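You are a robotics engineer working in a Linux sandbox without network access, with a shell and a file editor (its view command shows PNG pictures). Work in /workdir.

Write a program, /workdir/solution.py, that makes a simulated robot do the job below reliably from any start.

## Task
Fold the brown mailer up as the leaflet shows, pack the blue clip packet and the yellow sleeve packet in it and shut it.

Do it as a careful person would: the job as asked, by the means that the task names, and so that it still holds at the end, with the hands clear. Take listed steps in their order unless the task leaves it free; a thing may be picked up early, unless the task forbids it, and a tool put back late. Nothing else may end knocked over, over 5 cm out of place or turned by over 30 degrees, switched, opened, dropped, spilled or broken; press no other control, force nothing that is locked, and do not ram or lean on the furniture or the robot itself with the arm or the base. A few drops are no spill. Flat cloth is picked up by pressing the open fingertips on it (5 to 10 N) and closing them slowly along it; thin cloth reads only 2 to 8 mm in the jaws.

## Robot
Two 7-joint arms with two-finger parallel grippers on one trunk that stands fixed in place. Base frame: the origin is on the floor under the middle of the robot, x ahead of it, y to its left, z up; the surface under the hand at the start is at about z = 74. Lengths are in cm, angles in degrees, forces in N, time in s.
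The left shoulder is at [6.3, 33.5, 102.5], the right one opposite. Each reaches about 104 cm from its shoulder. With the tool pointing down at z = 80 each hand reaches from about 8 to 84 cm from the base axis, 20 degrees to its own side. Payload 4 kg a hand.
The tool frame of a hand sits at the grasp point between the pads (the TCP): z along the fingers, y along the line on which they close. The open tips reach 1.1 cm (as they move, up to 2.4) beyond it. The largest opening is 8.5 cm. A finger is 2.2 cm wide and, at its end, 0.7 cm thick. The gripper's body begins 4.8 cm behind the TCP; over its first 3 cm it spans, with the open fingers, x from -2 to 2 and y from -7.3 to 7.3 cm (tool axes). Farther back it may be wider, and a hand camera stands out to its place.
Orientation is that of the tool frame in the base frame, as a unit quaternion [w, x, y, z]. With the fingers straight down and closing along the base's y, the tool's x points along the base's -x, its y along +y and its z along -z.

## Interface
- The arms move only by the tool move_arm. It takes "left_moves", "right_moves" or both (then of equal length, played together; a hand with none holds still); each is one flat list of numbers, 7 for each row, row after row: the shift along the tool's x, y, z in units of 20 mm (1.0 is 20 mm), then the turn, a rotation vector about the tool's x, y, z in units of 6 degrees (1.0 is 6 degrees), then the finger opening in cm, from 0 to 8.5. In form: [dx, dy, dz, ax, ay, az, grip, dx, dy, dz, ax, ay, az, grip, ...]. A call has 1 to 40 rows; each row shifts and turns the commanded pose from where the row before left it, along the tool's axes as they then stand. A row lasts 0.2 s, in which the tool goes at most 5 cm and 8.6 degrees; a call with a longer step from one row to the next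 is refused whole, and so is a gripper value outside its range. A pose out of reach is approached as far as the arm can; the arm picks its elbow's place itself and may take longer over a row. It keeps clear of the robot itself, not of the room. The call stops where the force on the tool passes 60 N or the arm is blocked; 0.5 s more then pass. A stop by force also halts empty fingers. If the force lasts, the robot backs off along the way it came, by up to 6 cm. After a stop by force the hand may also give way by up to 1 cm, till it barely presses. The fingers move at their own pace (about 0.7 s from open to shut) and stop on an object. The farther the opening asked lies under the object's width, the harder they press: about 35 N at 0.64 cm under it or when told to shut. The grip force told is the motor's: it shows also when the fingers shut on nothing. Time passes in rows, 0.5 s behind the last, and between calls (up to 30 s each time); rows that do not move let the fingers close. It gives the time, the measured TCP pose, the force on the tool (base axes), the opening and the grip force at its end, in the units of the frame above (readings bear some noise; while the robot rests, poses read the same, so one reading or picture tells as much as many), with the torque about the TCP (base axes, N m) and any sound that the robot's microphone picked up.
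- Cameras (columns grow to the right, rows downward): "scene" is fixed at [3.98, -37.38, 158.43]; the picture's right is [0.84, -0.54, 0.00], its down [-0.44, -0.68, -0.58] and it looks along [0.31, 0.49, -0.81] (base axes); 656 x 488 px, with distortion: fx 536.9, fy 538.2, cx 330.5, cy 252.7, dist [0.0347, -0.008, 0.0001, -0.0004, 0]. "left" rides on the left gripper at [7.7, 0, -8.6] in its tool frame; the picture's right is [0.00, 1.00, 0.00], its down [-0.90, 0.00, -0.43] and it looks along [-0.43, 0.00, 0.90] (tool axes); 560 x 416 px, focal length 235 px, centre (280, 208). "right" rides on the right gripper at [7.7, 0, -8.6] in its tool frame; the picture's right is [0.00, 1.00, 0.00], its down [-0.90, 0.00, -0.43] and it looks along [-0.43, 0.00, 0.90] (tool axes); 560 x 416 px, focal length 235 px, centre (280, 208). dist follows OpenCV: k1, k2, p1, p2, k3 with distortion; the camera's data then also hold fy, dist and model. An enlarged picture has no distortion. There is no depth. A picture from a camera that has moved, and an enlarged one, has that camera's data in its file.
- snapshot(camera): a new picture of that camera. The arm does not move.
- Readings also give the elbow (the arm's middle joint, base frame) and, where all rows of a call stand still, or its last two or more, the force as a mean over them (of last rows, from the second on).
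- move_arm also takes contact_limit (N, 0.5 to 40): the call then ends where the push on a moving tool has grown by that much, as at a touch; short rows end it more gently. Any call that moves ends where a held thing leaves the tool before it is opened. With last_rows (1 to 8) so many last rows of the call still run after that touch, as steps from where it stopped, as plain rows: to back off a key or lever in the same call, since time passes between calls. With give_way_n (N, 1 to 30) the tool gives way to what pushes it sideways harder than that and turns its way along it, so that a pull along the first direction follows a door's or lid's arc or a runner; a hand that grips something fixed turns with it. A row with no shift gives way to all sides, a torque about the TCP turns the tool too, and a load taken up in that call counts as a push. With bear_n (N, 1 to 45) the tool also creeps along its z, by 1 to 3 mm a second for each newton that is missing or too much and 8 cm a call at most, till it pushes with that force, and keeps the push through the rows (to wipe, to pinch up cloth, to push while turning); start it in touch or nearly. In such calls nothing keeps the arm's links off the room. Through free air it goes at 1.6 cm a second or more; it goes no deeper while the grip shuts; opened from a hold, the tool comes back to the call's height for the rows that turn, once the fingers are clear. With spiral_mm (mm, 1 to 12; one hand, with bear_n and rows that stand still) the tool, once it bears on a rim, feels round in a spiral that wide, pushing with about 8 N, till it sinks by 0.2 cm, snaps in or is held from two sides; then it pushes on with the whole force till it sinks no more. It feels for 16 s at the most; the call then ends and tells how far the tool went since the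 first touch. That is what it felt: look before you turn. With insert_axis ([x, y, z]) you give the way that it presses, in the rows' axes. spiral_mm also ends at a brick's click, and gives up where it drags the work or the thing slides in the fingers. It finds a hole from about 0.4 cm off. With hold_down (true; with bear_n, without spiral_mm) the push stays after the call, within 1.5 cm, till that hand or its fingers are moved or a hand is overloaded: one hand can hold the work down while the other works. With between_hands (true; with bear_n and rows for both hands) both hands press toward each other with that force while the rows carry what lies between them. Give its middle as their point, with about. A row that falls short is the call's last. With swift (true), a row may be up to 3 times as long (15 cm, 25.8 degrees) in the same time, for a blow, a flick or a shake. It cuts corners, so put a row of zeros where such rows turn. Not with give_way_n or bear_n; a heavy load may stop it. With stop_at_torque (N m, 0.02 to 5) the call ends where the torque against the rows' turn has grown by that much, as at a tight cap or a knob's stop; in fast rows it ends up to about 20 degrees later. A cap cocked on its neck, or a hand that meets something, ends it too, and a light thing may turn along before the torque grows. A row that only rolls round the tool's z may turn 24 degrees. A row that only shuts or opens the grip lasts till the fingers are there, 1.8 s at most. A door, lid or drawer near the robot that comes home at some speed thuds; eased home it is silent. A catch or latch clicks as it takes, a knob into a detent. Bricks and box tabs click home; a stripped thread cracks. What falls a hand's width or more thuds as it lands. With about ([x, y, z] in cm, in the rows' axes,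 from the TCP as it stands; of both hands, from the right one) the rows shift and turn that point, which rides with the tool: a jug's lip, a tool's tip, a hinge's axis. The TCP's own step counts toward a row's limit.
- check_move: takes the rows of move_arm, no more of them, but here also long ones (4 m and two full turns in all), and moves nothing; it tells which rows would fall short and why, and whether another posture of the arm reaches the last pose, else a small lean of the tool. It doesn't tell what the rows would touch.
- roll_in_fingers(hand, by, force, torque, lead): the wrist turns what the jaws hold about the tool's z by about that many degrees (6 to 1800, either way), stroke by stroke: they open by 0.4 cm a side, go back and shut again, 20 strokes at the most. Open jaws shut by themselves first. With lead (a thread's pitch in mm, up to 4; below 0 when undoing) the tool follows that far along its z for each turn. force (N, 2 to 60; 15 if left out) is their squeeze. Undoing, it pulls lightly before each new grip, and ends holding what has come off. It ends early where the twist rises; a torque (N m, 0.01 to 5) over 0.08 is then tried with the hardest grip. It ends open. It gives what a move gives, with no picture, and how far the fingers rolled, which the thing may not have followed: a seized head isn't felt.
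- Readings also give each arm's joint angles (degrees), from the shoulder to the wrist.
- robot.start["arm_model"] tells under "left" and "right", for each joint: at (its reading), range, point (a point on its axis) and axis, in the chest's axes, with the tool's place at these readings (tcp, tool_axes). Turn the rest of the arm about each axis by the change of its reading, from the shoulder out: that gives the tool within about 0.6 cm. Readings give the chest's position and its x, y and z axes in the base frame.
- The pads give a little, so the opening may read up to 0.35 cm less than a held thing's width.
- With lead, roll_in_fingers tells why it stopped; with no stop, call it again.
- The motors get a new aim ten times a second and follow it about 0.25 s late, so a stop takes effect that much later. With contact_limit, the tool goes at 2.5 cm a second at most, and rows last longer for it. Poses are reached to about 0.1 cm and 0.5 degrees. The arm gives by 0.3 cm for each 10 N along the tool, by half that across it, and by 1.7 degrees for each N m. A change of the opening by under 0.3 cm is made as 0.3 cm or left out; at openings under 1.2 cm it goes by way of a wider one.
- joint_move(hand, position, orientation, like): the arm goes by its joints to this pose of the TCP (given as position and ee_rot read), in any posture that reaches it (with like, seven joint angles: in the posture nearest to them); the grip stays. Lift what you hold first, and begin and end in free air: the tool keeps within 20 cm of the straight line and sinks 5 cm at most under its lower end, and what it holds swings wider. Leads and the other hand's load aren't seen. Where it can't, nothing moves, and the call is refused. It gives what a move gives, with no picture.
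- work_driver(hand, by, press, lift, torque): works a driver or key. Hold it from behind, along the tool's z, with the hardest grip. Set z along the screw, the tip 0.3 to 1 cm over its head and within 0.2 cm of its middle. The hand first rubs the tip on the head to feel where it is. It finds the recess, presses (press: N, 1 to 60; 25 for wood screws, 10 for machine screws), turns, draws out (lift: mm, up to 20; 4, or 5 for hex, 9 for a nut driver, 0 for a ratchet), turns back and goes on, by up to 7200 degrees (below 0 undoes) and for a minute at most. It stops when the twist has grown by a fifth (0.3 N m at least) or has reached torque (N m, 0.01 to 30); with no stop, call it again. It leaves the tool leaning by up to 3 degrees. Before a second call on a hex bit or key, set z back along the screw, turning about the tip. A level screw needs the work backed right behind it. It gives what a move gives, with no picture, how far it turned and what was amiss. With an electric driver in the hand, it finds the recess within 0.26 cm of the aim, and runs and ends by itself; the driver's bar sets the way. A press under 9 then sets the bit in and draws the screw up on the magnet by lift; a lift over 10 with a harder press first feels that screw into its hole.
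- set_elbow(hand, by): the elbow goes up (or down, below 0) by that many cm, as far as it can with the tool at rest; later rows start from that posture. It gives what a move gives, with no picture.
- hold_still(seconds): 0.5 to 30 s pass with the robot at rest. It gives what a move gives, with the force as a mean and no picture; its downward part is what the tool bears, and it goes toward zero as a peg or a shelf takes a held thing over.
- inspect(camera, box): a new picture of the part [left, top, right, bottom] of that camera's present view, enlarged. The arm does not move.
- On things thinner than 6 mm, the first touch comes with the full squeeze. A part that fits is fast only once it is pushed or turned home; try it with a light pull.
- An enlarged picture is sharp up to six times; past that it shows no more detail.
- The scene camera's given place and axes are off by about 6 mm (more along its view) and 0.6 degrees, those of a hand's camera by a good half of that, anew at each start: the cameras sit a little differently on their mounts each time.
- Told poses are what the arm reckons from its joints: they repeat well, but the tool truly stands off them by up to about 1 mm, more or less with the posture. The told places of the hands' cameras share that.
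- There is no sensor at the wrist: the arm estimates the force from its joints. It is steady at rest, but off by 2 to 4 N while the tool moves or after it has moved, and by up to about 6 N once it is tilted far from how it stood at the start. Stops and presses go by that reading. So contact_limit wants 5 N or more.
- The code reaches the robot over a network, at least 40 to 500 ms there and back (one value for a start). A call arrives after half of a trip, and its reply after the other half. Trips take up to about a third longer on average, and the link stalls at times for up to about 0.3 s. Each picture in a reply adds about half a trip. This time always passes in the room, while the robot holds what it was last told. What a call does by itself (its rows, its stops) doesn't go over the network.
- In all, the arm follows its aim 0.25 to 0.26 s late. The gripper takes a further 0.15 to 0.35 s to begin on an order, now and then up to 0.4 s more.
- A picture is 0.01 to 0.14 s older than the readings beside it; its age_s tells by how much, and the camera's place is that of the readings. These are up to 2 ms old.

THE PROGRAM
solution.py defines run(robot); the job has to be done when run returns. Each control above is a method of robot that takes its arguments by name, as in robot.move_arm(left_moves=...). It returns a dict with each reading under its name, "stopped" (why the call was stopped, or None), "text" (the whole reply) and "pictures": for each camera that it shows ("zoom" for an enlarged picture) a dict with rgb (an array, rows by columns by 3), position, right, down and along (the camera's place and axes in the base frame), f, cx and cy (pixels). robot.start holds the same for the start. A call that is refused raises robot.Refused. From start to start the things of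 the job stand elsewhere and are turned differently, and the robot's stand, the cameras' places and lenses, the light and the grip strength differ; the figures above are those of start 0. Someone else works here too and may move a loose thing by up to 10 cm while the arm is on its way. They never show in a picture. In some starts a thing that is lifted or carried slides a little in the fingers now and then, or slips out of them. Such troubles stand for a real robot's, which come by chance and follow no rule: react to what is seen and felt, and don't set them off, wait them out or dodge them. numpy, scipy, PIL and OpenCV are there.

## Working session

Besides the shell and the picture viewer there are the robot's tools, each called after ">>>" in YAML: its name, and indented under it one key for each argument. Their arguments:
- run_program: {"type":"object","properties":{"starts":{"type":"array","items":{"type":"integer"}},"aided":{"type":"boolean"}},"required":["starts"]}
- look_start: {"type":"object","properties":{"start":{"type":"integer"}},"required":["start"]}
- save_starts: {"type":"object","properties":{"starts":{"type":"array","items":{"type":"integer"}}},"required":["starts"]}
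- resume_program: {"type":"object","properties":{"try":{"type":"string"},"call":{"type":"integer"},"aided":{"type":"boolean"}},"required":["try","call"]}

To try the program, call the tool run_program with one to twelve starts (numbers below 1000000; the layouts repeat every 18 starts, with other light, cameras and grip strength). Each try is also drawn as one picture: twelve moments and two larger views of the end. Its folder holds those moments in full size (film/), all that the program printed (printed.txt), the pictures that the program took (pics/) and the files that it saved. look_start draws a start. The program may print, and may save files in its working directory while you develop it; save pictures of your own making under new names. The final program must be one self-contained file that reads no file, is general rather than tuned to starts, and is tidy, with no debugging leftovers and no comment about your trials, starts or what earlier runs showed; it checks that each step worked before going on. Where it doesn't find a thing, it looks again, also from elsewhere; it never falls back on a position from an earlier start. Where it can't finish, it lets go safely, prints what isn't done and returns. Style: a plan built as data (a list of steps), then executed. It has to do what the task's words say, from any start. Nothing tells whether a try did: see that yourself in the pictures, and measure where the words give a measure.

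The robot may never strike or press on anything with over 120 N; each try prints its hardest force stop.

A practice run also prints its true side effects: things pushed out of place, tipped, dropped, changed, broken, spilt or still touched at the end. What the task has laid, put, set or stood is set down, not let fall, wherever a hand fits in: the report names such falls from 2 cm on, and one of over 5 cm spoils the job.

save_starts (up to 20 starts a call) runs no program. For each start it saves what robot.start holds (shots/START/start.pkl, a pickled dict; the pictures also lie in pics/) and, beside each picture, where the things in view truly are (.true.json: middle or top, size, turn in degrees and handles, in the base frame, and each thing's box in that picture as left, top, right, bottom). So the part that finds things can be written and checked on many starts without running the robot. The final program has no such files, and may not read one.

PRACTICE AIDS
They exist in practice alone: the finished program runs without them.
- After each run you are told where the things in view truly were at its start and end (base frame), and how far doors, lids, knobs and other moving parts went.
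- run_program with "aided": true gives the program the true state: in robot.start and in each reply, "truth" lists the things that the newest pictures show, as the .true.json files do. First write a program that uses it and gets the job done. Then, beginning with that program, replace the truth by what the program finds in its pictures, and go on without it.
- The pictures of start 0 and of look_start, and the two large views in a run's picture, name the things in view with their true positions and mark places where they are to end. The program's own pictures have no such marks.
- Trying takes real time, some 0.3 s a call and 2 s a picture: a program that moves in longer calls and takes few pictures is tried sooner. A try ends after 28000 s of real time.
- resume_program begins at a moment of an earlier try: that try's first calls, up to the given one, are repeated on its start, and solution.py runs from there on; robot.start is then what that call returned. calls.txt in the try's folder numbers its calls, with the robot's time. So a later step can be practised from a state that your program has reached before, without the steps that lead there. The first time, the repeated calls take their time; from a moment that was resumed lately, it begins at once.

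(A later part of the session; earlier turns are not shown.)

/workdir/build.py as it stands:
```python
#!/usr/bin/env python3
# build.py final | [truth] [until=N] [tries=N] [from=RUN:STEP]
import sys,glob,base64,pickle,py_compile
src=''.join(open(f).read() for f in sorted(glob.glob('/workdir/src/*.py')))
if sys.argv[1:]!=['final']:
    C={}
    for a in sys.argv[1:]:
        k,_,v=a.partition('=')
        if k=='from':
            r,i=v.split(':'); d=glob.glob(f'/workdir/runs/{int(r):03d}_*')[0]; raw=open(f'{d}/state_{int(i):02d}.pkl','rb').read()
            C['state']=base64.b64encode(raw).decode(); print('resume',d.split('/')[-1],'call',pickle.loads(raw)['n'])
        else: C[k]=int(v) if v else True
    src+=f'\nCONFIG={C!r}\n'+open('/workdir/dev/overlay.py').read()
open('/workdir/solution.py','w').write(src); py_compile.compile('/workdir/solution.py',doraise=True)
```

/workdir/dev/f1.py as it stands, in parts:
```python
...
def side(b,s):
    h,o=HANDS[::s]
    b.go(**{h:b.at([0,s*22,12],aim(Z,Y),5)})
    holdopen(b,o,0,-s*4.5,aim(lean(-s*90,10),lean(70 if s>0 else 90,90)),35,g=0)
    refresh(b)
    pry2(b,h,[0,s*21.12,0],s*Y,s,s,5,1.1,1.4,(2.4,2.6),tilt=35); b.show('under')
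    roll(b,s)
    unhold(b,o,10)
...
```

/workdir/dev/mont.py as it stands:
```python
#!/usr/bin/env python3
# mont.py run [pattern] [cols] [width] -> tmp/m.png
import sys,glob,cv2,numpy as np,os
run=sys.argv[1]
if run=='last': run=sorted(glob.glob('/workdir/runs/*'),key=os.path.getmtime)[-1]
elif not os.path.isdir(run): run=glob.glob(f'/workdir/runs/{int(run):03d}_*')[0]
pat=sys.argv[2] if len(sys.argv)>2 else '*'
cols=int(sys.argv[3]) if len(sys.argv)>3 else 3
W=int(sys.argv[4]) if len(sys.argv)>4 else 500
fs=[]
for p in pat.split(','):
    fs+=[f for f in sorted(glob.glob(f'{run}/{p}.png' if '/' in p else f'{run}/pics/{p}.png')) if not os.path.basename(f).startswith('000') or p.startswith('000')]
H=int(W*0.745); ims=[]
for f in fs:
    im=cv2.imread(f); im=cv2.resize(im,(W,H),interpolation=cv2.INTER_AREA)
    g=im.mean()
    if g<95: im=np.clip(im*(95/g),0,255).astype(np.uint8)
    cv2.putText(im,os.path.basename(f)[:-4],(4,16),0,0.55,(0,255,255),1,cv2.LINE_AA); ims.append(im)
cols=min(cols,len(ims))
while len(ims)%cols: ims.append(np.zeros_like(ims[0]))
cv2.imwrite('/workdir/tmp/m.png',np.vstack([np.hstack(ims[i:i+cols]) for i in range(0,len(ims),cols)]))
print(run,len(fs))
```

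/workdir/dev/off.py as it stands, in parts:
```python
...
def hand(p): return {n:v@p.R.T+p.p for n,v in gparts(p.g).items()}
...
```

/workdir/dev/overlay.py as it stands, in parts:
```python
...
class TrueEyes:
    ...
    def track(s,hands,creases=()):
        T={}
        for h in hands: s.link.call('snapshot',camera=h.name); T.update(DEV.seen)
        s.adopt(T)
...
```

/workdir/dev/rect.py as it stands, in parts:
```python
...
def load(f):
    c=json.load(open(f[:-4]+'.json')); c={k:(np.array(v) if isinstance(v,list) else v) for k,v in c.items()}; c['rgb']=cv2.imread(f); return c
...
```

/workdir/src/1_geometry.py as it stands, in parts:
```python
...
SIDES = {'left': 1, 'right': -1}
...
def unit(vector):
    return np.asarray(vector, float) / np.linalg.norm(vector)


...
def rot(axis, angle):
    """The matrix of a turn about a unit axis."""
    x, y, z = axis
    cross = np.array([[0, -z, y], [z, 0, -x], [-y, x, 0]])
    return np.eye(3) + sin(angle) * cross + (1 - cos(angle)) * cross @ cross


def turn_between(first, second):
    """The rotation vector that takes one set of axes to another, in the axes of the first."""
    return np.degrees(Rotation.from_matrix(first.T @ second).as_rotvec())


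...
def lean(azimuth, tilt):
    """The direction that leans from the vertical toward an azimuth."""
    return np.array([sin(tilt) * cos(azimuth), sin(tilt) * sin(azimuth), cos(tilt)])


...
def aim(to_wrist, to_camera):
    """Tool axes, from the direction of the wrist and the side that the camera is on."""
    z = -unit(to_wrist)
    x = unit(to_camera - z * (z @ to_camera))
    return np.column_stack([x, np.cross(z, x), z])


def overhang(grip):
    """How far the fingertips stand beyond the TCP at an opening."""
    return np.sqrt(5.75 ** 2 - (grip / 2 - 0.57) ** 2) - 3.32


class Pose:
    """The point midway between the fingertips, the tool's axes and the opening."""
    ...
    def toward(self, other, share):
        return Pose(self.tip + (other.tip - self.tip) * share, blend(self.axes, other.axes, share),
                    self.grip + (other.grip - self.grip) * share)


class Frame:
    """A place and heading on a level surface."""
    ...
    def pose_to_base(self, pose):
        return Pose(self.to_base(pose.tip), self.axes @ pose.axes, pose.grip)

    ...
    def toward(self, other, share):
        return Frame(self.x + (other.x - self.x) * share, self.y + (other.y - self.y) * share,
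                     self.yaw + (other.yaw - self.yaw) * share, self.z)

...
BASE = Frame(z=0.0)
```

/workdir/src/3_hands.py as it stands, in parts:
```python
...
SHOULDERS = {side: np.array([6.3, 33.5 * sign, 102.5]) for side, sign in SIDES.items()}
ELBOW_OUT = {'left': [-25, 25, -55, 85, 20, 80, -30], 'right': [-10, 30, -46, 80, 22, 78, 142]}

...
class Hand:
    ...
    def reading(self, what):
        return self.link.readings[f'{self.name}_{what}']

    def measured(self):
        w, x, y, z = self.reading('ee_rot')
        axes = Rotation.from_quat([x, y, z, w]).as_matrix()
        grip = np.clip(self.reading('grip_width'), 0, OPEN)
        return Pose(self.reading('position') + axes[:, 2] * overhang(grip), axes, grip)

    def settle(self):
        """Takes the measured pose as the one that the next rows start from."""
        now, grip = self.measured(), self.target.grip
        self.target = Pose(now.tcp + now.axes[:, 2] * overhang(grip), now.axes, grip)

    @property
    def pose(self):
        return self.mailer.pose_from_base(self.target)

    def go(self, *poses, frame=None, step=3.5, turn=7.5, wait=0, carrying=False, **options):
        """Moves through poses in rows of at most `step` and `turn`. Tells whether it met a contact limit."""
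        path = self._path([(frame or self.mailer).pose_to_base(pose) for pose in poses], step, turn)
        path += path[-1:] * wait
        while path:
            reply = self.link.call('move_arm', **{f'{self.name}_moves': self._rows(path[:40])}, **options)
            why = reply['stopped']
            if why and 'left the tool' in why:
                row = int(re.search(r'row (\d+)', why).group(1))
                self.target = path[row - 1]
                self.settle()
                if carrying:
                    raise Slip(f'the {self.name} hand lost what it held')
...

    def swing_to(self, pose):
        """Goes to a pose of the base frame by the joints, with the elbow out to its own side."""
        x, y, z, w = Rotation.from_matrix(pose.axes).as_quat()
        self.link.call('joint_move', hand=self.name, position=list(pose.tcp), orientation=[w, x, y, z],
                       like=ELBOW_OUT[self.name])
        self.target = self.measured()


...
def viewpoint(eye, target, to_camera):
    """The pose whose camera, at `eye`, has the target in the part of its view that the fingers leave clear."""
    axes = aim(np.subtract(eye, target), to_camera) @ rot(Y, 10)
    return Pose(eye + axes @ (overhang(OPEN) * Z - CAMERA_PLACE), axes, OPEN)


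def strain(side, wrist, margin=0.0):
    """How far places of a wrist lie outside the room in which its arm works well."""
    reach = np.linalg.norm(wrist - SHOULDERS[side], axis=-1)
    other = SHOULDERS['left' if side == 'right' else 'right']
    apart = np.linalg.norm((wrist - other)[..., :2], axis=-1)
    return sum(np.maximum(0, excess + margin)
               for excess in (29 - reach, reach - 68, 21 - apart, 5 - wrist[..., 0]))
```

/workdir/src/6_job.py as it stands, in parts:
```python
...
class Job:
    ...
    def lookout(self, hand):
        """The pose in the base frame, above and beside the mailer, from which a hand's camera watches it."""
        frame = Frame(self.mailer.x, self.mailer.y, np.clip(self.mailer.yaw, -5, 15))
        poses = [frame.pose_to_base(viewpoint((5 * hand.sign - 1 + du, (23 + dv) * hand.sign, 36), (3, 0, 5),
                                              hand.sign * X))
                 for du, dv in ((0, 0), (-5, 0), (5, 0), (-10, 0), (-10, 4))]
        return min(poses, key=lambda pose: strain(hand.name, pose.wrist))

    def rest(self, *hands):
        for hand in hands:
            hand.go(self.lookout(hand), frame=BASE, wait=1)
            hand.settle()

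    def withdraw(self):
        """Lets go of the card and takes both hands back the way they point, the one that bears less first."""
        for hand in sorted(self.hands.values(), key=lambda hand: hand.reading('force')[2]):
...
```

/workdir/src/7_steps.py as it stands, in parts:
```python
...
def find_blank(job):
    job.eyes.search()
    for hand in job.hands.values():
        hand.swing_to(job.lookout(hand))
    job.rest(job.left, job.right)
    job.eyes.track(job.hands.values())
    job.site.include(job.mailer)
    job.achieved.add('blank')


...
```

View /workdir/runs/055_start10/film.png

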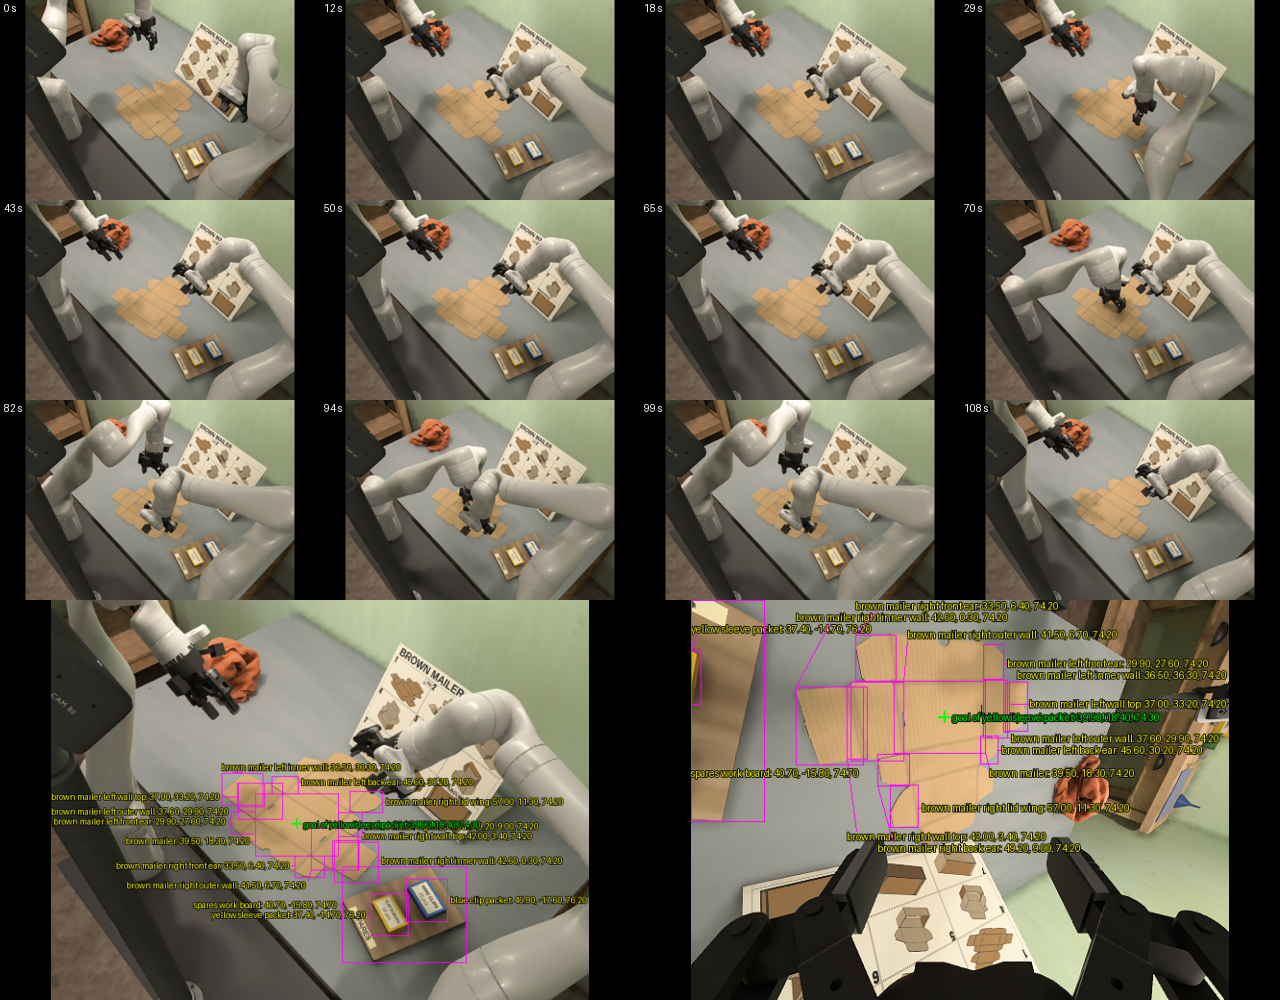

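```bash
cd /workdir; cat > dev/kin.py <<'E'
import sys,pickle; sys.path.insert(0,'/workdir')
import glob; exec(''.join(open(f).read() for f in sorted(glob.glob('/workdir/src/*.py'))))
from scipy.optimize import least_squares
np.set_printoptions(precision=1,suppress=True,linewidth=160)
S=pickle.load(open('/workdir/shots/10/start.pkl','rb'))
def fk(h,q):
    m=S['arm_model'][h]; R=np.eye(3); t=np.zeros(3); pts=[]
    for i in range(7):
        p=np.array(m['point'][i]); F=rot(unit(m['axis'][i]),q[i]-m['at'][i]); pts.append(R@p+t); t=t+R@(p-F@p); R=R@F
    c=np.array(S['chest position']); return R@m['tcp']+t+c,R@np.array(m['tool_axes']).T,np.array(pts)+c
def swivel(h,j):
    a=unit(j[5]-j[1]); e=j[3]-j[1]; up=unit(Z-a*a[2]); return SIDES[h]*np.degrees(np.arctan2(e@np.cross(up,a),e@up))
def ik(h,p,q0,sw=None):
    lim=np.array(S['arm_model'][h]['range'])+[1,-1]; q0=np.clip(q0,lim[:,0]+.1,lim[:,1]-.1)
    def f(q):
        a,R,j=fk(h,q); return np.r_[a-p.tcp,turn_between(R,p.axes)/3,(q-q0)*.002,0 if sw is None else (swivel(h,j)-sw)*.1]
    r=least_squares(f,q0,bounds=lim.T,max_nfev=60); return r.x,np.linalg.norm(r.fun[:6])
def follow(h,q,poses,tag=''):
    a,R,_=fk(h,q); cur=Pose(a+R[:,2]*overhang(0),R)
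    for p in poses:
        for k in np.linspace(0,1,13)[1:]: q,e=ik(h,cur.toward(p,k),q)
        cur=p; j=fk(h,q)[2]; print('   ',tag,q.round(0),'e%.1f'%e,'sw %.0f'%swivel(h,j),'elbow',j[3])
    return q
if __name__=='__main__':
    m=Frame(39.5,18.3,9.5)
    for h,s in SIDES.items():
        print(h,'start',S[h+'_joint angles'],swivel(h,fk(h,S[h+'_joint angles'])[2]),'like',swivel(h,fk(h,ELBOW_OUT[h])[2]))
        look=m.pose_to_base(viewpoint((5*s-1,23*s,36),(3,0,5),s*X))
        pin_=m.pose_to_base(Pose((2.9,0,.3),aim(lean(0,6),X)) if s>0 else Pose((-12,0,1),aim(Z,-X)))
        for sw in (None,0,25,50):
            q,e=ik(h,look,np.array(ELBOW_OUT[h],float),sw); j=fk(h,q)[2]; print(sw,q.round(0),'sw %.0f'%swivel(h,j),j[3],j[5]); follow(h,q,[pin_])
E
python3 dev/kin.py; python3 -c "
import pickle
for i in range(18):
    S=pickle.load(open(f'/workdir/shots/{i}/start.pkl','rb')); print(i,S['left_joint angles'],S['right_joint angles'],S['chest position'])"
```

```text
left start [-41.7, 47.5, -81.5, 84.2, 46.8, 87.7, 141.6] 57.334383252446145 like 25.947201348565365
None [-68.   4. -27. 120. -35.  72.  45.] sw 3 [  6.5  35.9 144.5] [ 26.8  52.2 126.8]
     [ 13.  40.  -9. 111.   5.  34. -33.] e0.0 sw 6 elbow [ 32.5  27.6 134.7]
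0 [-45.   3.  -2. 121. -37.  74.  47.] sw 0 [  7.3  35.  144.5] [ 26.8  52.2 126.8]
     [ 20.  39.   2. 111.  -8.  35. -21.] e0.0 sw -1 elbow [ 31.3  24.1 134.9]
25 [-110.   20.  -83.  120.  -20.   62.   25.] sw 25 [  0.3  45.4 142.3] [ 26.8  52.2 126.8]
     [  3.  42. -23. 111.  21.  36. -48.] e0.0 sw 16 elbow [ 34.1  32.1 133.7]
50 [-108.   38.  -99.  120.    1.   57.   -3.] sw 50 [ -2.9  56.6 136.2] [ 26.8  52.2 126.8]
     [ -3.  45. -33. 110.  31.  39. -58.] e0.0 sw 23 elbow [ 35.4  35.3 132.5]
right start [-11.3, 32.6, -48.1, 83.5, 24.6, 74.8, 141.3] 27.86463752436484 like 25.64405095796293
None [-21.  37. -69.  94.   5.  49. 149.] sw 40 [ 28.8 -42.7 136.5] [ 46.  -17.7 128.2]
     [ 50.  52. -28.  85.  29.  50. 101.] e0.0 sw 23 elbow [ 27.6  -7.9 128.4]
0 [  3.  22. -27.  94. -27.  55. 174.] sw 12 [ 21.8 -32.8 141.5] [ 45.8 -16.7 129. ]
     [ 65.  49.  -3.  86.   3.  45. 121.] e0.0 sw 3 elbow [ 20.   -4.8 130.4]
25 [-12.  28. -50.  94. -15.  50. 166.] sw 25 [ 24.9 -38.  139.8] [ 46.  -17.7 128.2]
     [ 58.  50. -14.  86.  15.  47. 112.] e0.0 sw 12 elbow [ 23.4  -6.2 129.9]
50 [-23.  43. -78.  94.  17.  50. 139.] sw 50 [ 31.4 -45.  133.8] [ 46.  -17.7 128.2]
     [ 46.  55. -37.  85.  38.  53.  95.] e0.0 sw 30 elbow [ 30.3  -8.9 127. ]
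0 [29.9, 29.4, 48.0, 85.5, -22.2, 74.9, -159.8] [-10.4, 30.1, -46.4, 79.3, 21.7, 79.6, 144.1] [-0.01, 0.02, 102.49]
1 [-6.5, 21.3, -26.8, 86.1, 9.7, 74.9, 158.7] [-10.7, 29.8, -47.6, 76.8, 21.7, 82.6, 144.2] [-0.01, -0.02, 102.48]
2 [-31.7, 20.6, -54.7, 83.8, 16.7, 84.1, 157.0] [0.5, 33.7, -39.7, 74.0, 21.0, 79.5, 141.0] [0.01, -0.0, 102.47]
3 [-28.3, 29.3, -59.8, 90.1, 26.0, 75.7, 145.2] [-10.9, 33.1, -47.5, 84.3, 24.9, 73.5, 140.8] [-0.02, 0.0, 102.5]
4 [28.8, 27.1, 50.8, 90.3, -21.8, 72.9, -154.6] [-9.1, 17.9, -45.1, 85.8, 12.7, 81.5, 143.6] [-0.01, 0.01, 102.5]
5 [16.8, 21.7, -22.0, 75.1, 8.0, 84.7, 141.8] [-42.3, 38.3, -84.9, 91.3, 38.2, 85.7, 135.7] [0.01, -0.01, 102.47]
6 [-20.8, 28.6, -54.7, 82.9, 23.3, 80.5, 145.6] [-7.1, 31.6, -45.7, 76.4, 22.3, 81.0, 142.3] [-0.0, 0.01, 102.48]
7 [-31.0, 39.4, -60.8, 78.1, 34.1, 81.7, 151.2] [-24.9, 32.0, -60.5, 88.3, 28.4, 76.3, 141.4] [-0.0, 0.01, 102.47]
8 [-23.3, 33.5, -44.5, 80.2, 23.6, 75.8, 157.7] [-5.2, 33.7, -43.2, 80.8, 23.2, 74.5, 140.7] [-0.0, 0.0, 102.47]
9 [15.0, 18.7, 32.7, 84.8, -10.1, 79.4, -161.8] [8.0, 34.9, -29.3, 76.2, 17.1, 73.2, 142.2] [0.0, 0.01, 102.48]
10 [-41.7, 47.5, -81.5, 84.2, 46.8, 87.7, 141.6] [-11.3, 32.6, -48.1, 83.5, 24.6, 74.8, 141.3] [0.0, -0.01, 102.48]
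11 [32.7, 30.2, 59.8, 93.2, -27.1, 72.3, -147.9] [-1.2, 31.6, -40.0, 72.5, 19.8, 82.6, 143.1] [-0.0, 0.01, 102.47]
12 [-30.6, 24.4, -58.5, 85.4, 20.9, 81.8, 151.5] [-20.2, 32.1, -56.7, 85.8, 27.1, 76.8, 141.3] [0.01, -0.01, 102.49]
13 [-33.9, 49.3, -78.2, 80.6, 48.0, 87.4, 138.7] [-14.8, 16.3, -47.9, 89.5, 12.2, 79.7, 145.9] [0.01, 0.0, 102.5]
14 [-1.9, 18.2, -36.8, 87.7, 11.0, 77.7, 144.1] [-39.7, 32.3, -79.1, 84.3, 31.6, 89.2, 142.0] [-0.0, -0.01, 102.48]
15 [-7.3, 26.4, -38.0, 78.4, 16.1, 80.6, 149.7] [-2.5, 33.5, -39.3, 81.2, 21.7, 72.8, 141.8] [0.0, 0.01, 102.49]
16 [-29.1, 21.9, -53.9, 83.7, 17.7, 83.3, 155.1] [0.9, 34.7, -39.6, 75.3, 21.7, 77.4, 140.0] [-0.01, -0.0, 102.48]
17 [-19.4, 23.6, -41.4, 92.7, 16.4, 69.9, 154.7] [-6.7, 31.1, -45.1, 75.2, 21.7, 82.3, 143.0] [-0.01, -0.0, 102.47]
```

```bash
cd /workdir; cat > tmp/k.py <<'E'
exec(open('/workdir/dev/kin.py').read().split("if __name__")[0])
L={'left':[-85,40,-95,110,10,62,-10],'right':[-23,43,-78,94,17,50,135]}
for h,s in SIDES.items():
  for m in (Frame(30,18,15),Frame(32,18,-5),Frame(39,26,6),Frame(44,18,6),Frame(38,7,15),Frame(57,18,15),Frame(54,8,6),Frame(47,26,15)):
    ps=[m.pose_to_base(viewpoint((5*s-1+du,(23+dv)*s,34),(3,0,5),s*X)) for du, dv in ((0, 0), (-5, 0), (5, 0), (-10, 0), (-10, 4))]
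    i=int(np.argmin([strain(h,p.wrist) for p in ps])); look=ps[i]
    q,e=ik(h,look,np.array(L[h],float)); j=fk(h,q)[2]; print(h,m.x,m.y,i,q.round(0),'e%.1f sw %.0f'%(e,swivel(h,j)),j[3],j[5],look.wrist)
E
python3 tmp/k.py
```

```text
left 30 18 0 [-130.   53. -120.  134.   10.   60.  -17.] e0.0 sw 75 [-16.5  57.2 128.5] [ 14.   51.  124.4] [ 14.   51.  124.5]
left 32 18 0 [-101.   50. -100.  118.   11.   65.   -2.] e0.0 sw 64 [ -1.2  64.  130.1] [ 28.3  54.5 124.4] [ 28.3  54.5 124.5]
left 39 26 0 [-103.   51.  -93.  110.   13.   67.   -2.] e0.0 sw 63 [ -2.5  64.1 129.5] [ 28.4  61.1 124.4] [ 28.4  61.1 124.5]
left 44 18 0 [-91.  46. -91. 114.  10.  55. -10.] e0.0 sw 57 [  4.5  62.7 132.2] [ 33.4  53.1 124.4] [ 33.4  53.1 124.5]
left 38 7 2 [ -92.   35. -101.  125.   -1.   46.  -20.] e0.0 sw 47 [  3.8  56.8 137.1] [ 29.4  42.8 125.4] [ 29.4  42.9 125.5]
left 57 18 0 [-75.  44. -81. 104.  11.  48. -19.] e0.0 sw 51 [ 12.5  61.3 133. ] [ 41.   51.  124.4] [ 41.   51.  124.5]
left 54 8 0 [-63.  43. -81. 106.  11.  46. -21.] e0.0 sw 50 [ 17.7  58.9 133.5] [ 43.4  43.1 124.4] [ 43.4  43.1 124.5]
left 47 26 0 [-98.  47. -89. 110.  11.  57.  -9.] e0.0 sw 58 [  0.6  63.  131.5] [ 31.   59.  124.4] [ 31.   59.  124.5]
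right 30 18 0 [-27.  42. -85. 107.  18.  42. 138.] e0.0 sw 51 [ 30.2 -46.6 134.1] [ 39.9 -17.8 125.8] [ 39.9 -17.9 125.9]
right 32 18 0 [-39.  25. -90. 123.   9.  24. 123.] e0.0 sw 32 [ 18.5 -44.6 141. ] [ 29.  -19.1 125.9] [ 29.  -19.1 125.9]
right 39 26 0 [-11.  42. -72.  96.  20.  39. 128.] e0.0 sw 45 [ 32.7 -39.4 134.4] [ 43.2 -10.9 125.9] [ 43.1 -11.  125.9]
right 44 18 0 [-23.  46. -76.  94.  20.  46. 138.] e0.0 sw 52 [ 33.  -45.8 132.1] [ 48.1 -18.9 125.8] [ 48.1 -19.  125.9]
right 38 7 0 [-40.  50. -86.  98.  19.  57. 151.] e0.0 sw 60 [ 29.9 -54.4 129.7] [ 47.9 -28.8 125.8] [ 47.9 -28.9 125.9]
right 57 18 0 [ -6.  63. -71.  48.  24.  76. 157.] e0.0 sw 64 [ 42.8 -37.8 122.3] [ 66.9 -17.9 125.8] [ 66.9 -17.9 125.9]
right 54 8 0 [-29.  55. -76.  77.  21.  62. 151.] e0.0 sw 60 [ 35.2 -50.4 127.3] [ 58.1 -29.  125.8] [ 58.1 -29.  125.9]
right 47 26 0 [ -4.  56. -71.  68.  23.  60. 144.] e0.0 sw 58 [ 40.3 -36.6 126.5] [ 56.9  -9.8 125.8] [ 56.9  -9.9 125.9]
```

```bash
cd /workdir; python3 - <<'E'
p='src/3_hands.py'; s=open(p).read()
s=s.replace("{'left': [-25, 25, -55, 85, 20, 80, -30], 'right': [-10, 30, -46, 80, 22, 78, 142]}","{'left': [-70, 32, -82, 110, 2, 60, -5], 'right': [-20, 38, -70, 94, 12, 50, 140]}")
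s=s.replace('''    def swing_to(self, pose):''','''    @property
    def elbow_swing(self):
        """How far the elbow has swung from above the arm toward its own side."""
        shoulder = SHOULDERS[self.name]
        arm, elbow = unit(self.measured().wrist - shoulder), self.reading('elbow') - shoulder
        up = unit(Z - arm * arm[2])
        return self.sign * np.degrees(np.arctan2(elbow @ np.cross(up, arm), elbow @ up))

    def swing_to(self, pose):''')
open(p,'w').write(s)
p='src/6_job.py'; s=open(p).read()
s=s.replace("hand.sign, 36)","hand.sign, 34)")
s=s.replace("""            hand.go(self.lookout(hand), frame=BASE, wait=1)
            hand.settle()
""","""            hand.go(self.lookout(hand), frame=BASE, wait=1)
            hand.settle()
            if not 20 < hand.elbow_swing < 70:
                hand.swing_to(self.lookout(hand))
""")
open(p,'w').write(s)
p='src/7_steps.py'; s=open(p).read()
s=s.replace("""    job.rest(job.left, job.right)
    job.eyes.track(job.hands.values())
    job.site.include""","""    job.rest(job.left, job.right)
    job.site.include""")
open(p,'w').write(s)
p='dev/overlay.py'; s=open(p).read()
s=s.replace("""+h.reading('joint angles')[6:],0)}\"""","""+h.reading('joint angles')[6:],0)} s{h.elbow_swing:.0f}\"""")
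open(p,'w').write(s)
E
./build.py truth tries=2 until=7
```

```text
(no output)
```

>>> run_program:
  starts: [17,4,7]
  aided: true

```text
start 17: the program ran to its end; ended at 190 s after 94 calls; force stops 0; side effects: none; picture: runs/056_start17/film.png
truly, at the start (base frame, cm): brown mailer middle [32.4, 18.3, 74.1], turned -119.0 degrees; blue clip packet middle [39.9, -20.6, 76.2], turned 78.0 degrees; brown mailer inside top [32.7, 18.1, 74.3], turned -119.0 degrees; yellow sleeve packet middle [48.7, -22.5, 76.2], turned 78.0 degrees; brown mailer left back ear middle [44.6, 23.8, 74.1], turned to 0.0 degrees (shut 90.0, open 0.0); brown mailer left lid wing middle [51.2, 19.0, 74.1], turned to 0.0 degrees (shut 90.0, open 0.0); brown mailer left wall top middle [39.8, 31.4, 74.1], turned to -0.0 degrees (shut 90.0, open 0.0); brown mailer left outer wall middle [38.2, 28.6, 74.1], turned to -0.0 degrees (shut 90.0, open 0.0); brown mailer left inner wall middle [41.3, 34.2, 74.1], turned to -0.0 degrees (shut 90.0, open 0.0); brown mailer back wall middle [39.5, 14.3, 74.1], turned to -0.0 degrees (shut 90.0, open 0.0); brown mailer lid middle [46.4, 10.4, 74.1], turned to -0.0 degrees (shut 90.0, open 0.0); spares work board middle [45.3, -21.8, 74.7], turned 78.0 degrees; brown mailer left front ear middle [30.7, 31.5, 74.1], turned to -0.0 degrees (shut 90.0, open 0.0); brown mailer tuck flap middle [53.0, 6.7, 74.1], turned to -0.0 degrees (shut 90.0, open 0.0); mailer leaflet middle [74.6, -2.6, 87.3], turned -93.0 degrees; brown mailer front wall middle [25.4, 22.2, 74.1], turned to 0.0 degrees (shut 90.0, open 0.0)
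truly, at the end (base frame, cm): brown mailer middle [41.9, 19.9, 74.9], turned -84.0 degrees; blue clip packet middle [39.9, -20.6, 76.2], turned 78.0 degrees; brown mailer inside top [42.3, 20.0, 75.0], turned -84.0 degrees; yellow sleeve packet middle [48.7, -22.5, 76.2], turned 78.0 degrees; brown mailer left front ear middle [34.4, 29.5, 78.5], turned to -36.0 degrees (shut 90.0, open 0.0); brown mailer left inner wall middle [40.0, 38.1, 75.0], turned to 0.0 degrees (shut 90.0, open 0.0); brown mailer left wall top middle [40.3, 34.9, 75.0], turned to 0.0 degrees (shut 90.0, open 0.0); brown mailer left outer wall middle [40.7, 31.7, 74.9], turned to 0.2 degrees (shut 90.0, open 0.0); brown mailer right front ear middle [36.5, 9.0, 78.5], turned to -36.0 degrees (shut 90.0, open 0.0); brown mailer right inner wall middle [43.7, 1.7, 75.0], turned to 0.0 degrees (shut 90.0, open 0.0); brown mailer right wall top middle [43.4, 4.9, 75.0], turned to -0.1 degrees (shut 90.0, open 0.0); brown mailer right outer wall middle [43.0, 8.2, 74.9], turned to 0.2 degrees (shut 90.0, open 0.0); brown mailer front wall middle [36.8, 19.4, 78.6], turned to 81.8 degrees (shut 90.0, open 0.0); brown mailer left back ear middle [48.6, 31.4, 74.2], turned to 0.1 degrees (shut 90.0, open 0.0); brown mailer right back ear middle [50.8, 10.0, 74.2], turned to 0.2 degrees (shut 90.0, open 0.0); brown mailer left lid wing middle [56.9, 30.7, 75.7], turned to 43.3 degrees (shut 90.0, open 0.0)
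truly, parts that move: brown mailer left back ear turns from 90 (shut) to 0 (open) degrees: 0 at the start, 0 to 0.1 on the way, 0.1 at the end; brown mailer left lid wing turns from 90 (shut) to 0 (open) degrees: 0 at the start, 0 to 43.4 on the way, 43.3 at the end; brown mailer left wall top turns from 90 (shut) to 0 (open) degrees: -0 at the start, -0 to -0 on the way, 0 at the end; brown mailer left outer wall turns from 90 (shut) to 0 (open) degrees: -0 at the start, -0 to 0.8 on the way, 0.2 at the end; brown mailer left inner wall turns from 90 (shut) to 0 (open) degrees: -0 at the start, -0 to -0 on the way, 0 at the end; brown mailer back wall turns from 90 (shut) to 0 (open) degrees: -0 at the start, -0 to 8.9 on the way, 8.9 at the end; brown mailer lid turns from 90 (shut) to 0 (open) degrees: -0 at the start, -0.6 to 0.5 on the way, -0.6 at the end; brown mailer left front ear turns from 90 (shut) to 0 (open) degrees: -0 at the start, -75.1 to -0 on the way, -36 at the end
The mailer is folded, packed and shut.

start 4: the program ran to its end; ended at 178 s after 80 calls; force stops 0; side effects: none; picture: runs/056_start4/film.png
truly, at the start (base frame, cm): brown mailer middle [40.5, 23.0, 74.1], turned -54.0 degrees; blue clip packet middle [48.4, -16.5, 76.2], turned 6.0 degrees; brown mailer inside top [40.9, 23.3, 74.3], turned -54.0 degrees; yellow sleeve packet middle [49.2, -25.4, 76.2], turned 6.0 degrees; brown mailer lid middle [53.5, 32.5, 74.1], turned to -0.0 degrees (shut 90.0, open 0.0); brown mailer left lid wing middle [47.7, 40.5, 74.1], turned to 0.0 degrees (shut 90.0, open 0.0); brown mailer tuck flap middle [59.6, 37.0, 74.1], turned to -0.0 degrees (shut 90.0, open 0.0); brown mailer back wall middle [47.1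, 27.8, 74.1], turned to -0.0 degrees (shut 90.0, open 0.0); brown mailer left back ear middle [40.6, 36.4, 74.1], turned to 0.0 degrees (shut 90.0, open 0.0); brown mailer right lid wing middle [59.3, 24.6, 74.1], turned to 0.0 degrees (shut 90.0, open 0.0); brown mailer right back ear middle [53.3, 19.1, 74.1], turned to 0.0 degrees (shut 90.0, open 0.0); brown mailer left outer wall middle [33.6, 32.6, 74.1], turned to -0.0 degrees (shut 90.0, open 0.0); brown mailer left wall top middle [31.6, 35.2, 74.1], turned to -0.0 degrees (shut 90.0, open 0.0); brown mailer left inner wall middle [29.7, 37.8, 74.1], turned to -0.0 degrees (shut 90.0, open 0.0); spares work board middle [48.9, -21.9, 74.7], turned 6.0 degrees; brown mailer right outer wall middle [47.5, 13.5, 74.1], turned to -0.0 degrees (shut 90.0, open 0.0)
truly, at the end (base frame, cm): brown mailer middle [40.9, 24.0, 74.9], turned -84.0 degrees; blue clip packet middle [48.4, -16.5, 76.2], turned 6.0 degrees; brown mailer inside top [41.3, 24.0, 75.0], turned -84.0 degrees; yellow sleeve packet middle [49.2, -25.4, 76.2], turned 6.0 degrees; brown mailer left front ear middle [33.4, 33.5, 78.4], turned to -37.0 degrees (shut 90.0, open 0.0); brown mailer left inner wall middle [38.9, 42.2, 74.9], turned to -0.0 degrees (shut 90.0, open 0.0); brown mailer left wall top middle [39.3, 39.0, 74.9], turned to -0.1 degrees (shut 90.0, open 0.0); brown mailer right front ear middle [35.6, 13.1, 78.4], turned to -37.0 degrees (shut 90.0, open 0.0); brown mailer left outer wall middle [39.6, 35.7, 74.9], turned to 0.3 degrees (shut 90.0, open 0.0); brown mailer right inner wall middle [42.9, 5.8, 74.9], turned to -0.0 degrees (shut 90.0, open 0.0); brown mailer right wall top middle [42.5, 9.0, 74.9], turned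 to -0.0 degrees (shut 90.0, open 0.0); brown mailer right outer wall middle [42.2, 12.3, 74.9], turned to 0.2 degrees (shut 90.0, open 0.0); brown mailer front wall middle [35.9, 23.4, 78.5], turned to 83.2 degrees (shut 90.0, open 0.0); brown mailer left back ear middle [47.6, 35.5, 74.2], turned to 0.1 degrees (shut 90.0, open 0.0); brown mailer right back ear middle [49.9, 14.2, 74.2], turned to 0.1 degrees (shut 90.0, open 0.0); brown mailer left lid wing middle [55.8, 35.0, 75.5], turned to 38.6 degrees (shut 90.0, open 0.0)
truly, parts that move: brown mailer lid turns from 90 (shut) to 0 (open) degrees: -0 at the start, -0.7 to 1.3 on the way, -0.7 at the end; brown mailer left lid wing turns from 90 (shut) to 0 (open) degrees: 0 at the start, 0 to 38.7 on the way, 38.6 at the end; brown mailer tuck flap turns from 90 (shut) to 0 (open) degrees: -0 at the start, -0 to -0 on the way, 0 at the end; brown mailer back wall turns from 90 (shut) to 0 (open) degrees: -0 at the start, -0 to 8.4 on the way, 8.4 at the end; brown mailer left back ear turns from 90 (shut) to 0 (open) degrees: 0 at the start, 0 to 0.1 on the way, 0.1 at the end; brown mailer right lid wing turns from 90 (shut) to 0 (open) degrees: 0 at the start, 0 to 0 on the way, 0 at the end; brown mailer right back ear turns from 90 (shut) to 0 (open) degrees: 0 at the start, 0 to 0.1 on the way, 0.1 at the end; brown mailer left outer wall turns from 90 (shut) to 0 (open) degrees: -0 at the start, -0 to 0.8 on the way, 0.3 at the end
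The mailer is folded, packed and shut.

start 7: the program ran to its end; ended at 56 s after 30 calls; force stops 0; side effects: none; picture: runs/056_start7/film.png
truly, at the start (base frame, cm): brown mailer middle [58.8, 17.3, 74.1], turned -118.0 degrees; blue clip packet middle [68.1, -14.1, 76.2], turned -30.0 degrees; brown mailer inside top [59.1, 17.1, 74.3], turned -118.0 degrees; yellow sleeve packet middle [63.6, -21.8, 76.2], turned -30.0 degrees; brown mailer left front ear middle [56.9, 30.5, 74.1], turned to -0.0 degrees (shut 90.0, open 0.0); brown mailer left outer wall middle [64.4, 27.7, 74.1], turned to -0.0 degrees (shut 90.0, open 0.0); brown mailer left wall top middle [65.9, 30.6, 74.1], turned to -0.0 degrees (shut 90.0, open 0.0); brown mailer front wall middle [51.7, 21.1, 74.1], turned to 0.0 degrees (shut 90.0, open 0.0); brown mailer left inner wall middle [67.4, 33.4, 74.1], turned to -0.0 degrees (shut 90.0, open 0.0); spares work board middle [65.4, -18.8, 74.7], turned -30.0 degrees; brown mailer left back ear middle [70.9, 23.0, 74.1], turned to 0.0 degrees (shut 90.0, open 0.0); brown mailer back wall middle [65.9, 13.4, 74.1], turned to -0.0 degrees (shut 90.0, open 0.0); brown mailer right front ear middle [46.7, 11.6, 74.1], turned to -0.0 degrees (shut 90.0, open 0.0); brown mailer right inner wall middle [50.1, 1.2, 74.1], turned to -0.0 degrees (shut 90.0, open 0.0); brown mailer right outer wall middle [53.2, 6.9, 74.1], turned to -0.0 degrees (shut 90.0, open 0.0); brown mailer left lid wing middle [77.6, 18.3, 74.1], turned to 0.0 degrees (shut 90.0, open 0.0)
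truly, at the end (base frame, cm): brown mailer middle [60.0, 18.2, 74.2], turned -82.0 degrees; blue clip packet middle [68.1, -14.1, 76.2], turned -30.0 degrees; brown mailer inside top [60.4, 18.2, 74.3], turned -82.0 degrees; yellow sleeve packet middle [63.6, -21.8, 76.2], turned -30.0 degrees; brown mailer left inner wall middle [57.4, 36.3, 74.2], turned to -0.0 degrees (shut 90.0, open 0.0); brown mailer left wall top middle [57.8, 33.1, 74.2], turned to 0.0 degrees (shut 90.0, open 0.0); brown mailer left outer wall middle [58.3, 29.9, 74.2], turned to 0.0 degrees (shut 90.0, open 0.0); brown mailer left front ear middle [50.6, 27.7, 74.2], turned to 0.0 degrees (shut 90.0, open 0.0); brown mailer right inner wall middle [62.5, 0.1, 74.2], turned to 0.2 degrees (shut 90.0, open 0.0); brown mailer right wall top middle [62.1, 3.2, 74.2], turned to -0.2 degrees (shut 90.0, open 0.0); brown mailer right outer wall middle [61.6, 6.5, 74.2], turned to -0.0 degrees (shut 90.0, open 0.0); brown mailer left back ear middle [66.3, 29.9, 74.2], turned to 0.0 degrees (shut 90.0, open 0.0); brown mailer right back ear middle [69.4, 8.7, 74.2], turned to 0.0 degrees (shut 90.0, open 0.0); brown mailer right front ear middle [53.6, 6.4, 74.2], turned to 0.0 degrees (shut 90.0, open 0.0); brown mailer front wall middle [52.0, 17.0, 74.2], turned to 0.0 degrees (shut 90.0, open 0.0); brown mailer right lid wing middle [77.3, 10.7, 74.2], turned to 0.0 degrees (shut 90.0, open 0.0)
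truly, parts that move: brown mailer left front ear turns from 90 (shut) to 0 (open) degrees: -0 at the start, -0 to -0 on the way, 0 at the end; brown mailer left outer wall turns from 90 (shut) to 0 (open) degrees: -0 at the start, -0 to -0 on the way, 0 at the end; brown mailer left wall top turns from 90 (shut) to 0 (open) degrees: -0 at the start, -0 to -0 on the way, 0 at the end; brown mailer front wall turns from 90 (shut) to 0 (open) degrees: 0 at the start, 0 to 0 on the way, 0 at the end; brown mailer left inner wall turns from 90 (shut) to 0 (open) degrees: -0 at the start, -0 to -0 on the way, -0 at the end; brown mailer left back ear turns from 90 (shut) to 0 (open) degrees: 0 at the start, 0 to 0 on the way, 0 at the end; brown mailer back wall turns from 90 (shut) to 0 (open) degrees: -0 at the start, -0 to -0 on the way, 0 at the end; brown mailer right front ear turns from 90 (shut) to 0 (open) degrees: -0 at the start, -0 to -0 on the way, 0 at the end
Not done: lay the blank straight; adjust the cameras; raise the front wall; raise the back wall; make room for the sides
```

```bash
cd /workdir; cat > dev/sum.sh <<'E'
#!/bin/bash
# sum.sh first-run-number : step results, stops and notes
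for d in /workdir/runs/*; do n=$(basename $d); if [ $((10#${n%%_*})) -ge $1 ] && [ $((10#${n%%_*})) -le ${2:-999} ]; then echo "--- $n"; grep "^=\|STOP\|NOTE" $d/log.txt | grep -v " x0 \|^= [013] .* x1 ok" | sed 's/ F(.*\(STOP\|NOTE\)/ \1/; s/out of reach, approached as far as the arm can//' | cut -c1-${W:-190}; fi; done
E
chmod +x dev/sum.sh; dev/sum.sh 56
```

```text
--- 056_start17
14 move t28 r16 (5.39,-17.93,0.24) STOP stopped in row 8 (right hand): the held thing left the tool; the commanded pose is now the measured one
24 move t47 r3 (-0.18,-18.18,5.11) STOP stopped in row 3 (right hand): the held thing left the tool; the commanded pose is now the measured one
= 2 lay the blank straight @11 x2 ok t52 (33.4,13.2,2.8) 
56 move t105 r15 (-2.71,-0.10,2.97) STOP stopped in row 4 (right hand): the held thing left the tool; the commanded pose is now the measured one
= 4 raise the front wall @43 x1 ok t121 (33.9,13.1,2.7) FR=86 lfe=-36 rfe=-36
= 5 raise the back wall @65 x1 ok t172 (34.1,13.1,1.5) FR=83 BA=88 LI=-30 lfe=-36 rfe=-36
= 6 make room for the sides @86 x1 ok t189 (41.9,19.9,5.7) FR=82 BA=88 LI=-30 lfe=-36 lw=43 rfe=-36
--- 056_start4
41 move t86 r15 (-2.81,-0.31,3.00) STOP stopped in row 4 (right hand): the held thing left the tool; the commanded pose is now the measured one
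= 4 raise the front wall @28 x1 ok t102 (41.0,23.2,36.4) FR=89 lfe=-37 rfe=-37
67 move t151 r2 (-2.04,0.08,0.55) STOP stopped in row 2 (right hand): the held thing left the tool; the commanded pose is now the measured one
= 5 raise the back wall @50 x1 ok t156 (41.4,23.3,34.3) FR=84 BA=88 LI=-30 lfe=-37 lw=39 rfe=-37
= 6 make room for the sides @72 x1 ok t177 (40.9,24.0,6.2) FR=83 BA=88 LI=-30 lfe=-37 lw=39 rfe=-37
--- 056_start7
23 move t48 r3 (0.01,-18.13,4.24) STOP stopped in row 2 (right hand): the held thing left the tool; the commanded pose is now the measured one
= 2 lay the blank straight @11 x2 FAILED t53 (60.0,18.2,8.0) 
```

```bash
cd /workdir; awk '/^## 5/,/^= 5/' runs/056_start17/log.txt | cut -c1-170;  awk '/^## 2/,/^= 2/' runs/056_start17/log.txt | cut -c1-110 | grep -v snap; python3 dev/mont.py runs/056_start17 'film/0[6-9]*,film/1[01]*' 3 520
```

```text
## 5 raise the back wall @65
# try 1 at (33.9,13.1,2.7) FR=86 lfe=-36 rfe=-36
66 move t124 r12 (-2.21,0.02,0.81) F(1,0,-0) w8.5/0 q(97,38,79) s13 M(-0.0,-0.0)y0 FR=86 lfe=-36 rfe=-36
67 move t126 r3 (-2.20,0.05,0.49) F(-1,-4,25) w8.6/1 q(97,38,79) s13 M(-0.0,-0.0)y0 FR=86 lfe=-36 rfe=-36
68 snap t126
69 move t129 l15 (16.72,14.75,1.44) F(-1,1,-0) w0.0/26 q(106,50,23) s40 M(0.0,-0.0)y0 FR=86 lfe=-36 rfe=-36
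70 move t131 l4 (16.89,14.63,-0.01) F(-3,4,14) w0.0/26 q(106,49,21) s40 M(0.0,-0.0)y0 FR=86 lfe=-36 rfe=-36
71 move t133 l10 (17.08,13.25,0.42) F(2,12,2) w0.0/26 q(80,75,40) s49 M(0.1,-0.1)y-2 FR=86 lfe=-36 lw=6 rfe=-36
72 move t135 l5 (17.57,13.26,0.39) F(1,13,2) w0.0/26 q(77,82,56) s51 M(0.1,-0.1)y-2 FR=86 lfe=-36 lw=6 rfe=-36
73 move t137 l10 (17.39,12.21,0.78) F(0,2,0) w0.0/26 q(105,46,65) s64 M(0.1,-0.2)y-2 FR=86 lfe=-36 lw=22 rfe=-36
74 move t139 l4 (17.07,10.40,1.16) F(-1,2,1) w0.0/26 q(102,45,68) s73 M(0.1,-0.1)y-2 FR=86 BA=2 lfe=-36 lw=37 rfe=-36
75 move t143 l15 (11.19,6.44,8.90) F(1,0,4) w0.0/26 q(86,84,131) s102 M(0.2,-0.1)y-2 FR=85 BA=9 lfe=-36 lw=43 rfe=-36
76 move t148 l24 (4.54,3.44,7.51) F(1,1,2) w0.0/26 q(102,58,-18) s35 M(0.2,-0.1)y-2 FR=85 BA=9 lfe=-36 lw=43 rfe=-36
77 move t150 l7 (1.77,1.00,2.77) F(-0,1,2) w0.0/26 q(107,48,-20) s34 M(0.2,-0.1)y-2 FR=85 BA=9 lfe=-36 lw=43 rfe=-36
78 move t156 l29 (1.15,1.02,0.68) F(5,4,35) w0.0/26 q(110,43,-19) s34 M(0.2,-0.1)y-2 FR=85 BA=9 lfe=-36 lw=43 rfe=-36
79 move t162 l25 (12.47,17.96,17.24) F(-2,3,2) w0.0/26 q(78,88,-5) s34 M(0.2,-0.0)y-2 FR=85 BA=9 lfe=-36 rfe=-36
80 move t164 l7 (-2.18,16.25,25.61) F(-1,-0,0) w8.5/0 q(127,65,42) s13 M(0.2,-0.0)y-2 FR=85 BA=9 lfe=-36 rfe=-36
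81 join t167 l0 (-2.22,16.28,25.64) F(-1,1,2) w8.5/0 q(127,54,7) s46
82 move t168 r2 (-2.27,0.00,0.79) F(1,1,0) w8.5/0 q(97,39,79) s13 M(0.1,-0.0)y-2t1 FR=83 BA=9 lfe=-36 rfe=-36
83 move t170 r5 (-1.00,-0.16,11.86) F(0,1,0) w8.5/0 q(92,52,90) s16 M(0.2,-0.0)y-2t9 FR=83 BA=9 lfe=-36 rfe=-36
84 move t172 r8 (2.39,-17.44,26.65) F(-0,0,0) w8.5/0 q(116,35,154) s35 M(0.2,-0.0)y-2t9 FR=83 lfe=-36 rfe=-36
85 snap t172
86 snap t172
= 5 raise the back wall @65 x1 ok t172 (34.1,13.1,1.5) FR=83 BA=88 LI=-30 lfe=-36 rfe=-36
## 2 lay the blank straight @11
# try 1 at (32.4,18.3,-29.2) 
12 move t25 r18 (0.00,-18.24,0.52) F(-1,1,1) w6.8/0 q(116,26,-8) s3 M(-0.0,0.0)y0 
13 move t26 r3 (-0.01,-18.12,0.25) F(-1,-2,13) w6.9/4 q(116,25,-8) s3 M(-0.0,0.0)y0 
14 move t28 r16 (5.39,-17.93,0.24) F(-1,2,1) w6.7/1 q(116,26,11) s7 M(0.5,-0.5)y11  STOP stopped in row 8 (rig
15 move t31 r10 (12.85,-15.47,0.26) F(-4,-1,13) w6.9/5 q(108,33,37) s13 M(2.9,-1.0)y23 
16 move t32 r3 (-0.12,-18.18,7.78) F(1,0,1) w6.7/0 q(106,43,40) s14 M(2.5,-0.7)y-20 
17 move t35 r14 (2.12,-17.51,26.42) F(0,0,-0) w8.4/0 q(108,43,138) s54 M(2.5,-0.7)y-20 
18 move t37 l4 (1.48,16.83,26.20) F(-0,-0,2) w8.5/0 q(125,61,7) s41 M(2.5,-0.7)y-20 
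# try 2 at (34.4,15.9,-6.3) 
21 move t42 r18 (-0.13,-18.19,0.60) F(1,1,-0) w6.9/0 q(114,28,19) s9 M(0.0,-0.0)y0 
22 move t43 r3 (-0.12,-18.21,0.31) F(-1,-2,16) w6.8/9 q(114,27,19) s9 M(0.0,-0.0)y0 
23 move t46 r8 (3.10,-21.51,0.25) F(-1,5,12) w6.9/4 q(115,27,33) s12 M(-0.7,-2.8)y9 
24 move t47 r3 (-0.18,-18.18,5.11) F(1,1,-1) w6.8/0 q(114,35,35) s12 M(0.2,1.2)y-3  STOP stopped in row 3 (rig
25 move t48 r1 (-0.10,-17.83,8.22) F(1,1,0) w6.8/0 q(112,40,37) s13 M(0.2,1.2)y-3 
26 move t51 r14 (2.35,-17.27,26.80) F(0,-0,0) w8.4/0 q(115,39,138) s49 M(0.2,1.2)y-3 
27 move t52 l3 (-2.20,16.31,25.59) F(-0,-0,2) w8.5/0 q(131,52,9) s42 M(0.2,1.2)y-3 
= 2 lay the blank straight @11 x2 ok t52 (33.4,13.2,2.8) 
runs/056_start17 6
```

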